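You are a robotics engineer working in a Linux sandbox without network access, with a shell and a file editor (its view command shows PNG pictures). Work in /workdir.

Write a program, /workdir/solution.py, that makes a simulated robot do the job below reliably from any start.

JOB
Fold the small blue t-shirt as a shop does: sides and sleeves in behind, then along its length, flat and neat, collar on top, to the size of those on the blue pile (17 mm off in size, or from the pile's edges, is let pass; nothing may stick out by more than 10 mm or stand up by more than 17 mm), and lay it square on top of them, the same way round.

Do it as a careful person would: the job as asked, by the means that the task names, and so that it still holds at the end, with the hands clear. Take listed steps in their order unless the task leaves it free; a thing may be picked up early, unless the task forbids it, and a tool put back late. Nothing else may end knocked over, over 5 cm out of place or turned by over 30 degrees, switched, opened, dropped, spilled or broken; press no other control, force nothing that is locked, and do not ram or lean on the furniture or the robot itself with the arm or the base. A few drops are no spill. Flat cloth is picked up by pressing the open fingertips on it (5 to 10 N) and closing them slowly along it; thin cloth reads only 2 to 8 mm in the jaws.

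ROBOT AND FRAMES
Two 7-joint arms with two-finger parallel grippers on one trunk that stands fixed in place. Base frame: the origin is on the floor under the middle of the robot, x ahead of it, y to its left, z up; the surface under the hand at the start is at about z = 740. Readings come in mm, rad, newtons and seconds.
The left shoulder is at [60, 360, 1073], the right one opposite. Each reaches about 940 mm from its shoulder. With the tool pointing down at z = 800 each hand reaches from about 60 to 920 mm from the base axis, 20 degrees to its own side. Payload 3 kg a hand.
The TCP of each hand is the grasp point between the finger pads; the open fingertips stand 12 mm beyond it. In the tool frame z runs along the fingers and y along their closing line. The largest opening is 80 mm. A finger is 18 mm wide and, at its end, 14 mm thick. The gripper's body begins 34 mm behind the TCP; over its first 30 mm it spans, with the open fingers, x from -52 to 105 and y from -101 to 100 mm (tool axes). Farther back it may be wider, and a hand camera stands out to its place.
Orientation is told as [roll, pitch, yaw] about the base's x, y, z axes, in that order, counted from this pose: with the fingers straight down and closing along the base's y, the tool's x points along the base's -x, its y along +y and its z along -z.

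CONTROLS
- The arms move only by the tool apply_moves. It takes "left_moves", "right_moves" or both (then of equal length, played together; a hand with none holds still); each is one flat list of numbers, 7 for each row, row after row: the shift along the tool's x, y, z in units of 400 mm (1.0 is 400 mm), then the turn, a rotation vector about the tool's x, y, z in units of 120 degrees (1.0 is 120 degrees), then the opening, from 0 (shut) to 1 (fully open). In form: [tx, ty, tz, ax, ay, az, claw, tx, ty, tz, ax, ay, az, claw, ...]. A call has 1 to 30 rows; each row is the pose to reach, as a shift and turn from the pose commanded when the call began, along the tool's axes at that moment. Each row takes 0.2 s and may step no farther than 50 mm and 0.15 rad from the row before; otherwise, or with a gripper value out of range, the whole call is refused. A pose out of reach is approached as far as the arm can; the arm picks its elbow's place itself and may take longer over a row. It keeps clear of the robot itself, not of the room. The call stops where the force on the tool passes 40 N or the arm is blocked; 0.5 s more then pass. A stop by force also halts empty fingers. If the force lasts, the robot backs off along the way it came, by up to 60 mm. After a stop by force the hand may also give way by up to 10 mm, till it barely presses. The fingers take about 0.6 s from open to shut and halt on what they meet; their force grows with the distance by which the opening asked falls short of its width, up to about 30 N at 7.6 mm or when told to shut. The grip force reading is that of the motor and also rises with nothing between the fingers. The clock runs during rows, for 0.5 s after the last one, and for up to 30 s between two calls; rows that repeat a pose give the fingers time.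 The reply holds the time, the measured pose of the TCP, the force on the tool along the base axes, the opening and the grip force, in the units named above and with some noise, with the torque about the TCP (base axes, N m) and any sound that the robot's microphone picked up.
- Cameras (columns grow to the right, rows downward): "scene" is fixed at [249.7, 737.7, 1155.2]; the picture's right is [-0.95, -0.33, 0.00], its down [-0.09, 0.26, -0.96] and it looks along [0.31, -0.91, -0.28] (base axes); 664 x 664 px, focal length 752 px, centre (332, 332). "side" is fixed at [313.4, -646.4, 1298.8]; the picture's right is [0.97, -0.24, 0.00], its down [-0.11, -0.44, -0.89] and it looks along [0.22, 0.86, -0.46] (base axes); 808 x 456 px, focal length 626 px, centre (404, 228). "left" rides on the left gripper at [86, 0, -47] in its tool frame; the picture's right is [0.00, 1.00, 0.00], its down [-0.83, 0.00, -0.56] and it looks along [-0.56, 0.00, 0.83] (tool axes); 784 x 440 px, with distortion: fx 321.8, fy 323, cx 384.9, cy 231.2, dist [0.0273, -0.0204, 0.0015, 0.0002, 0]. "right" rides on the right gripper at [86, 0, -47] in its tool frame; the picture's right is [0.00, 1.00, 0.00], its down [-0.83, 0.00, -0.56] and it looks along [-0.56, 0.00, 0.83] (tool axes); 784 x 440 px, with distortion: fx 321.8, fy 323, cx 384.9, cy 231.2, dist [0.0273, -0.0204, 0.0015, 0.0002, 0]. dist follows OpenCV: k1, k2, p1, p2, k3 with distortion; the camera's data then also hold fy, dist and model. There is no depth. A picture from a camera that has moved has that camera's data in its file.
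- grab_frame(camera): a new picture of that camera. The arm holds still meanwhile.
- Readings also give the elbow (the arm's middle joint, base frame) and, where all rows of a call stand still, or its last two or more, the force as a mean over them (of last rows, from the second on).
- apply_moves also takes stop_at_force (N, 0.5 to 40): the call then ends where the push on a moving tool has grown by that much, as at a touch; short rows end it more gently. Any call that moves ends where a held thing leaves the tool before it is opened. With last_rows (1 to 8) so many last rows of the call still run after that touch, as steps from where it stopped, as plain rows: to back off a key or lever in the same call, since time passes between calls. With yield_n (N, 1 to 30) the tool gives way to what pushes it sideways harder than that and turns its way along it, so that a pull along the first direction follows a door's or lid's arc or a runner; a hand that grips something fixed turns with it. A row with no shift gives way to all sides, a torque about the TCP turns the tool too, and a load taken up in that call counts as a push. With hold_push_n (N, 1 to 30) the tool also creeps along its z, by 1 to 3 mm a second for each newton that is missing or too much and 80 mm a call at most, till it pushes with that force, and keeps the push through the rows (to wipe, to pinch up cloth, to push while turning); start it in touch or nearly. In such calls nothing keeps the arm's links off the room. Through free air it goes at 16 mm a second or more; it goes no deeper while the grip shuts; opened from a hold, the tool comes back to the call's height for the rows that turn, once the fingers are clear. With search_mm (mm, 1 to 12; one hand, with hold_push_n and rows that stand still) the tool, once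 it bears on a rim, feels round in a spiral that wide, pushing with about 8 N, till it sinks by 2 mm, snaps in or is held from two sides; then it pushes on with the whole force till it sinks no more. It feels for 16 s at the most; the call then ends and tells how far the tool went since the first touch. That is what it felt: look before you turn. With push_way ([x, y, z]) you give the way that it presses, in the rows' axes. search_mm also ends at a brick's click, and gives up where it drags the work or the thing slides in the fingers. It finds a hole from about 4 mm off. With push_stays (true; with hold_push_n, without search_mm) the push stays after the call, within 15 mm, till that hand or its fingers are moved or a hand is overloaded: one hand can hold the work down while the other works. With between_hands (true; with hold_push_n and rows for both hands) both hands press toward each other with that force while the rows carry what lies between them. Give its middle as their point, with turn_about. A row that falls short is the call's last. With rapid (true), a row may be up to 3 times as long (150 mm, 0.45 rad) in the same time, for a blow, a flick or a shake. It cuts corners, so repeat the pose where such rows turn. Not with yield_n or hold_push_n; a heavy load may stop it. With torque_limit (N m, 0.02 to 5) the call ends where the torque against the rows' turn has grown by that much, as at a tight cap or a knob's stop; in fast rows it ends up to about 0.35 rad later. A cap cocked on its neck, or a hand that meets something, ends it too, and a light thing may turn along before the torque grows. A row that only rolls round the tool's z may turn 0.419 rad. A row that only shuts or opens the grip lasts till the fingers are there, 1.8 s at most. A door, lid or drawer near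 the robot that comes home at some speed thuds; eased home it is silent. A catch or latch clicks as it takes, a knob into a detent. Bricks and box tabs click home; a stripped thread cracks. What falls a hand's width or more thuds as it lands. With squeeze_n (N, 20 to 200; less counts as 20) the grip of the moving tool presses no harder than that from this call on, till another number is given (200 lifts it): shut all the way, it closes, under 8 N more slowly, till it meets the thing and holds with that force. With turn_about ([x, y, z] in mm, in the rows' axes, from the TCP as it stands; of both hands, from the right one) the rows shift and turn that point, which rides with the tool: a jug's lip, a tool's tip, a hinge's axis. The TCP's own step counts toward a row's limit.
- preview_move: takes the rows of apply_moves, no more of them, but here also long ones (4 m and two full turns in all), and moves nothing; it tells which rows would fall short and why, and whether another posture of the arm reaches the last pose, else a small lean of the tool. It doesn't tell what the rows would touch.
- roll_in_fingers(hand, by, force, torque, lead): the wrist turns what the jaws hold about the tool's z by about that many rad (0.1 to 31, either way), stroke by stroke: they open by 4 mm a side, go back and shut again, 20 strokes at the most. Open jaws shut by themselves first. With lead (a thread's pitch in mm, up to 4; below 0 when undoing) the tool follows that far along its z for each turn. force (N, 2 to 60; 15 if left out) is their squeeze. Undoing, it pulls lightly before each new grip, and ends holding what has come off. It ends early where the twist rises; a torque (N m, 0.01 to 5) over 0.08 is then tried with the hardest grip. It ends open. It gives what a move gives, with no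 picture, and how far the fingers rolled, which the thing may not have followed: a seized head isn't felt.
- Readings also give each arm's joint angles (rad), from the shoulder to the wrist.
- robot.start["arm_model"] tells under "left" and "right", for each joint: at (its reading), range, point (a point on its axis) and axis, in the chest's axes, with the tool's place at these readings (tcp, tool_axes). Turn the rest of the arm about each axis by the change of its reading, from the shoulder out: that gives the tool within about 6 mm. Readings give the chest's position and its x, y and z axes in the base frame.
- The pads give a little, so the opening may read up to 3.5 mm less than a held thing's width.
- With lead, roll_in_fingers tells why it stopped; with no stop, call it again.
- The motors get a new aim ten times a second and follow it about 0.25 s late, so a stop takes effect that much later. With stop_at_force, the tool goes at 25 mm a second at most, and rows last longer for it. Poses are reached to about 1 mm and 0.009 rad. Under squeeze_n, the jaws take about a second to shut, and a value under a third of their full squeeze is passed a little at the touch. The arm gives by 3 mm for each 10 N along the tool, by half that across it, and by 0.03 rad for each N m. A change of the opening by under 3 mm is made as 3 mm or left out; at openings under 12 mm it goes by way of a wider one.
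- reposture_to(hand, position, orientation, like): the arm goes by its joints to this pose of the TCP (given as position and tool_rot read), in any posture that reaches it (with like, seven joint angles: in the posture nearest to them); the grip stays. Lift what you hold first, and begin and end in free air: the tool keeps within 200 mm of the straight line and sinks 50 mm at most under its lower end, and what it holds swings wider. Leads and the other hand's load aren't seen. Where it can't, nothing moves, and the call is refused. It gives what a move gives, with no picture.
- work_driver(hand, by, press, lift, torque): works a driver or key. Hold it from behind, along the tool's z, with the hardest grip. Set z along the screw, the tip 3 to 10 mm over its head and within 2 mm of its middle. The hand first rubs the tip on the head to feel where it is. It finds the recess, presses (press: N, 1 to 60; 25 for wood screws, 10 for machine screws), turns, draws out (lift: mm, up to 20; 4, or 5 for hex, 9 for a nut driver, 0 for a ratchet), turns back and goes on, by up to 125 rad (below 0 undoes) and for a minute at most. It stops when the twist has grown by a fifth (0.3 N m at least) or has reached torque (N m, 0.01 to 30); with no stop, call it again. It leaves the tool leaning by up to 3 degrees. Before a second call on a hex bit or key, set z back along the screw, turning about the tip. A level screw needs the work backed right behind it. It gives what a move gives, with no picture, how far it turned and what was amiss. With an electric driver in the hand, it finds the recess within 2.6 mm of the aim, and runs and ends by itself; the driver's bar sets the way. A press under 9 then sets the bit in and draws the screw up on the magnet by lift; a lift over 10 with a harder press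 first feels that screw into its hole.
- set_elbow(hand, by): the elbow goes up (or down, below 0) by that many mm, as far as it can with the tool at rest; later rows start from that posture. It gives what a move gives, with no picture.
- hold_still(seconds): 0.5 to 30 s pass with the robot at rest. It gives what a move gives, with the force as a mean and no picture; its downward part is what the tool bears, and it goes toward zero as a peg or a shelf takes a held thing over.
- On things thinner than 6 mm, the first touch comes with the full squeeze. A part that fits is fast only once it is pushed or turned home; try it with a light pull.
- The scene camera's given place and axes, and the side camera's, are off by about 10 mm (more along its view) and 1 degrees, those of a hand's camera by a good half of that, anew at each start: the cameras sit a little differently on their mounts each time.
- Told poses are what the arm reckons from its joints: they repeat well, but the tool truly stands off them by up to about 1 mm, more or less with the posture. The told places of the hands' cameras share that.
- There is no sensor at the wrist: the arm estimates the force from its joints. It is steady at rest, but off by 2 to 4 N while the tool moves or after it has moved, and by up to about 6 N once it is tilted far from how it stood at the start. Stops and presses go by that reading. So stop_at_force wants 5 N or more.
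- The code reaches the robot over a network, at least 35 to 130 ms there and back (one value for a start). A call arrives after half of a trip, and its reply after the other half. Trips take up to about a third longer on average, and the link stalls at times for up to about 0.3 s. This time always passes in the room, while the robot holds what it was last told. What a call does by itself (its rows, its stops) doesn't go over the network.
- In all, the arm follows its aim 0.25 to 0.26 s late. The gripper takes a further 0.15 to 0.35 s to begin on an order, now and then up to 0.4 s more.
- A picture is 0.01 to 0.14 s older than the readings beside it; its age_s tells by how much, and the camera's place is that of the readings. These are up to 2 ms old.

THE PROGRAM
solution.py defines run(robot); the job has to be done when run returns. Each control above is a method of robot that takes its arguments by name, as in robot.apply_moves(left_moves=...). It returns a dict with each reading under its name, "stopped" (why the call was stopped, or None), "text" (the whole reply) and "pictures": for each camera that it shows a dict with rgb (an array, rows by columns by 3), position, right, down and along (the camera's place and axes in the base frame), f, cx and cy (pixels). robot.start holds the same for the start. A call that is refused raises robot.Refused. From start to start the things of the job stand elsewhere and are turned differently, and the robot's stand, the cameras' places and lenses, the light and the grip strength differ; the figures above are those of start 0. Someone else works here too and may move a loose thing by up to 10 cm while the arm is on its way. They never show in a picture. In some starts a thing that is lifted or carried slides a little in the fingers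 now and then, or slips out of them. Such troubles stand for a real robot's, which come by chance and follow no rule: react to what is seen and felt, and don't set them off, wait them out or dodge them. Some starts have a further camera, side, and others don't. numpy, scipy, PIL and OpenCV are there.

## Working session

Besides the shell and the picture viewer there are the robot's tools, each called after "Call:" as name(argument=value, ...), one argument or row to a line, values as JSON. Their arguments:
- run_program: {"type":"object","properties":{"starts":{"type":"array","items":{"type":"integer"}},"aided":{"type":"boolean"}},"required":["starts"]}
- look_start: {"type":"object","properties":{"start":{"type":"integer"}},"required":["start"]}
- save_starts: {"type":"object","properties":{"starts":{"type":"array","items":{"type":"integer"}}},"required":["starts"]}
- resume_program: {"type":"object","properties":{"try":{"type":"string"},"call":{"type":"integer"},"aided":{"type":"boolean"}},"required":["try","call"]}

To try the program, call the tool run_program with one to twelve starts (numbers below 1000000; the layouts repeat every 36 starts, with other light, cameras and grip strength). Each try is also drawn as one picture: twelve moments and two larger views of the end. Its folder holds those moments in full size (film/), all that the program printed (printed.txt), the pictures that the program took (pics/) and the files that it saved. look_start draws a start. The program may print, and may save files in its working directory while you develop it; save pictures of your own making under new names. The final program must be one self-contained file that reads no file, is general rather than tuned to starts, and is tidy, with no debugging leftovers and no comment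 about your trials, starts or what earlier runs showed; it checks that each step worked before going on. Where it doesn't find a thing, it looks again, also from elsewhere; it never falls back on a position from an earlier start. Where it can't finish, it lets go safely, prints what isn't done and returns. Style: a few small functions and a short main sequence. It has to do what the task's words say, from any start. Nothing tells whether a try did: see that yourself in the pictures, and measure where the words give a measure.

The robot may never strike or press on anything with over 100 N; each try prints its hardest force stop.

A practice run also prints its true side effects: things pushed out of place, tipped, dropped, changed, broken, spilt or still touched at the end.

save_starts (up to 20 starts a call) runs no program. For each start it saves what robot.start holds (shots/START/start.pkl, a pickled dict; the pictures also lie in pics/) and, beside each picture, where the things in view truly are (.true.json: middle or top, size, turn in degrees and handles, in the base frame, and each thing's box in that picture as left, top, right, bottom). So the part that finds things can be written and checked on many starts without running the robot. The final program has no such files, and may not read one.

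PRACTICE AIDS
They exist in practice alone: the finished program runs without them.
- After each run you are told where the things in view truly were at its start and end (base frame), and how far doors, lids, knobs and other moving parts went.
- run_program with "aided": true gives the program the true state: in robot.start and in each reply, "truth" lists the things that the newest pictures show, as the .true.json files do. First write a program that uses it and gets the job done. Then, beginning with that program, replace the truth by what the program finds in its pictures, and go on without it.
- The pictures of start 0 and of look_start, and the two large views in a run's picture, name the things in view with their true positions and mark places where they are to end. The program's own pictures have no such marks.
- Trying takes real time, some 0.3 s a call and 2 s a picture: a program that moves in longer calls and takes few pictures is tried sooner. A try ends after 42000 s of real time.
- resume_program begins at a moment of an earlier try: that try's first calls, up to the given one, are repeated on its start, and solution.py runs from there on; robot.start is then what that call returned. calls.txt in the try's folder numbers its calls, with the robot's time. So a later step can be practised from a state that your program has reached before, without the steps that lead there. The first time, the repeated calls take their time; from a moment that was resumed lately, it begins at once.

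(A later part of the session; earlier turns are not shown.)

```bash
cd /workdir; cut -c1-260 runs/017_start299/log.txt | tail -9; echo; grep -B2 -A1 SHORT runs/016_start0/log.txt | cut -c1-260; grep -h -B1 REPOSTURE runs/01[6-9]*/log.txt | cut -c1-160; grep -h "^far" runs/01[6-9]*/log.txt | awk '{print $2,$3}' | sort | uniq -c; grep -h -E "^(pinched)" runs/01[7-9]*/log.txt | python3 -c "
import sys,re,numpy as np
W=[[float(x) for x in re.findall(r'w=([\d.]+)',l)] for l in sys.stdin]; W=np.array(W).ravel(); print(np.percentile(W,[0,1,5,50,95,99]))"; grep -h -E "^(over|laid) " runs/01[7-9]*/log.txt | python3 -c "
import sys,re,numpy as np
W=[[float(x) for x in re.findall(r'w=([\d.]+)',l)] for l in sys.stdin]; W=np.array(W).ravel(); print(np.percentile(W[W>1],[0,1,5,50,95,99]))"
```

```text
pinched  t=128 rt=639 | l [529. 162. 759.] f=[-2. -1. 10.] w=7.7 | r [547.  73. 758.] f=[-2.  1.  8.] w=8.3 
far 235
SHORT 266 ['stops so far: 1', 'stopped in row 1 (left hand): the arm was blocked (arm near the other arm); the commanded pose is now the measured one'] [-0.23, 0.61, 0.56, 2.41, 0.24, 0.04, -1.39] [0.47, 0.78, 0.24, 1.87, 0.41, 0.39, -1.51]
over     t=134 rt=738 | l [ 552. -306. 1025.] f=[ 2.  0. -2.] w=7.4 | r [ 552. -399. 1024.] f=[-1.  1. -3.] w=8.0 
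laid     t=138 rt=803 | l [ 344. -299.  823.] f=[ 0. -1.  0.] w=7.4 | r [ 342. -400.  823.] f=[0. 2. 0.] w=8.0 
open     t=145 rt=936 | l [ 333. -298.  818.] f=[ 1. -1. -1.] w=36.5 | r [ 333. -400.  818.] f=[1. 0. 0.] w=36.2 
ONPILE laid own 87,31 86,-25 23,59 27,-47 box -105,83 -101,-88 100,-84 97,94 neck 102,3 top 35.0 mid 14.0 pile 1,1 -1
patted None t=170 rt=1093 | l [ 600.  468. 1029.] f=[3. 0. 0.] w=80.0 | r [ 377. -279.  910.] f=[ 0.  2. -2.] w=0.0 
ONPILE patted own 87,31 86,-25 23,59 29,-47 box -109,84 -107,-88 100,-83 96,94 neck 102,5 top 29.0 mid 12.0 pile 1,1 -1

laid     t=135 rt=666 | l [ 313. -402.  825.] f=[-2.  2.  1.] w=6.1 | r [ 357. -499.  824.] f=[-1.  1.  0.] w=7.0 
open     t=142 rt=772 | l [ 302. -406.  818.] f=[1. 2. 2.] w=36.2 | r [ 347. -504.  817.] f=[-1.  0. -1.] w=36.0 
SHORT 13 ['left : row 5 (row 5: the arm would meet the other arm; short by 13.0 mm and 0.0 rad)'] [0.72, 1.19, 0.9, 1.24, -1.17, 0.84, 0.67] [-0.93, -0.15, 0.36, 2.81, 0.33, 0.8, -2.85]
REPOSTURE left [-1.614, 0.695, 1.606, 2.077, -0.756, 1.204, 0.325]
SHORT 13 ['left : row 5 (row 5: the arm would meet the other arm; short by 13.0 mm and 0.0 rad)'] [0.72, 1.19, 0.9, 1.24, -1.17, 0.84, 0.67] [-0.93, -0.15, 0.36
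REPOSTURE left [-1.614, 0.695, 1.606, 2.077, -0.756, 1.204, 0.325]
--
open     t=142 rt=1174 | l [ 309. -398.  817.] f=[-3. -3. -1.] w=36.2 | r [ 357. -505.  818.] f=[ 3. -0.  0.] w=35.8 
REPOSTURE left [-1.599, 0.78, 1.614, 2.068, -0.826, 1.253, 0.365]
--
open     t=140 rt=1218 | l [ 314. -403.  816.] f=[-1.  2.  1.] w=35.7 | r [ 357. -496.  817.] f=[-1.  1. -1.] w=36.5 
REPOSTURE left [-1.574, 0.688, 1.571, 2.054, -0.747, 1.208, 0.312]
      2 171 
      1 175 
      1 215 
      1 218 
      2 223 
     10 230 
     30 235 
      1 238 
     70 left 0
      4 left 10
     12 right 0
     10 right 10
[3.2   3.315 3.6   4.5   8.525 9.   ]
[4.6   4.939 5.5   7.4   8.4   8.7  ]
```

```bash
cd /workdir/dev; ls -t *.py | head -40 | tr '\n' ' '; grep -n "pat" e1[0-6].py acts3.py acts2.py 2>/dev/null | cut -c1-230 | head -30; for d in ../runs/01[5-8]*; do head -1 $d/log.txt | grep -q pat && echo $d $(head -1 $d/log.txt); done
```

```text
clear.py e20.py fk.py par.py e17.py acts4.py e16.py sil.py dbg.py hang.py e15.py core.py hm.py e14.py e13.py e12.py acts3.py core_v1.py t3.py t2.py e11.py e10.py acts2.py e9.py rv.py e8.py t1.py reach.py e7.py e6.py e5.py acts.py e4.py sh.py e3.py cal.py e2.py vis0.py e1.py lib.py e10.py:3:            len=224, v=45, hang=47, twist=0, pat=0, gaps2=[58, 55, 51, 46, 38, 26, 0], wait=5)
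e10.py:4:VARY = {0: {}, 1: dict(v=55, hang=38), 2: dict(hang=35), 3: dict(v=55, hang=57, pat=1), 4: dict(twist=18), 5: dict(v=70, hang=38),
e10.py:6:        12: dict(v=55, hang=57, twist=20), 13: dict(v=55, hang=42, taper=12, v1=92, v2=92, pat=1)}
e10.py:8:def pat(arms, c, sign):
e10.py:52:    if P["pat"]:
e10.py:53:        pat(a, c, 1); pat(a, c, -1)
e10.py:54:        c = view(e, c.point(-60, 0), c.yaw + 90, 380)[0]; tell(c, "pat"); own(a, c, "pat")
e12.py:9:        path, far = lay_path(edge, YAW[k], 224, P)
e12.py:10:        a.move(path[0], step=25, turn=0.1); j = a.state["right_joint angles"]
e12.py:11:        a.move(*path[1:], step=20, turn=0.1)
e14.py:11:        a.move({"right": (None, None, None)}, rest=6, hold_push_n=15); show(a, "pat")
e14.py:14:    stereo(e, "right", c.point(40, 0), c.yaw, "h3"); own(a, c, "pat")
e15.py:2:VARY = {0: {}, 1: dict(pat=1), 2: dict(hang=47, tilt_hi=20), 3: dict(pat=1, hang=47, tilt_hi=20), 4: dict(drift=(0, 0), drag=(5, -7), sweep=0), 5: dict(pat=1, v=60, hang=60, tilt_hi=20),
e15.py:3:        7: dict(v=42, hang=42, tilt_hi=24, drop=0), 9: {}, 10: dict(pat=1, drift=(0, 0), drag=(5, -7), len=226), 11: dict(len=240, far=238), 12: dict(sag=25), 15: dict(v=55, hang=50)}
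e15.py:31:    if P["pat"]:
e15.py:32:        pat(a, [{h: np.r_[c.point(u, c.side(SIDE[h], min(u, 110)) - SIDE[h] * 9)[:2], z + 2] for h in HANDS} for u in np.linspace(-270, 125, 14)], c.yaw)
e15.py:33:        c = view(e, c.point(-60, 0), c.yaw, 380, True)[0]; tell(c, "pat"); own(a, c, "pat")
e15.py:38:    pat(a, [{"right": m + u * pile.along + v * pile.across + 20 * UP} for u, v in ring], pile.yaw, lift=34, tilt=0)
e15.py:39:    stereo(e, "right", m + 25 * UP, pile.yaw, "h2"); pile_frame(a, pile, "patted")
e16.py:23:    pat(a, [{"right": m + u * pile.along + v * pile.across + (20 if u < -20 else 24) * UP} for u, v in ring], pile.yaw, lift=34, tilt=0)
e16.py:24:    stereo(e, "right", m + 25 * UP, pile.yaw, "h2"); pile_frame(a, pile, "patted")
acts3.py:80:def lay_path(edge, yaw, length, P):
acts3.py:106:    path, far = lay_path(edge, pile.yaw, length, P); log("far", far, [np.round(np.degrees(np.arcsin([-s["left"][1][2, 0], s["right"][1][2, 0], s["left"][1][2, 1], s["right"][1][2, 1]]))) for s in path])
acts3.py:108:    arms.move(path[0], step=P["carry"], turn=0.1, rest=3); show(arms, "over"); snap(arms, "scene", "left", "right")
acts3.py:109:    arms.move(*path[1:], step=20, turn=0.1); show(arms, "laid")
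../runs/016_start1 layout 1 {'pat': 1} /workdir/runs/016_start1
../runs/016_start10 layout 10 {'pat': 1, 'drift': (0, 0), 'drag': (5, -7), 'len': 226} /workdir/runs/016_start10
../runs/016_start3 layout 3 {'pat': 1, 'hang': 47, 'tilt_hi': 20} /workdir/runs/016_start3
../runs/016_start5 layout 5 {'pat': 1, 'v': 60, 'hang': 60, 'tilt_hi': 20} /workdir/runs/016_start5
```

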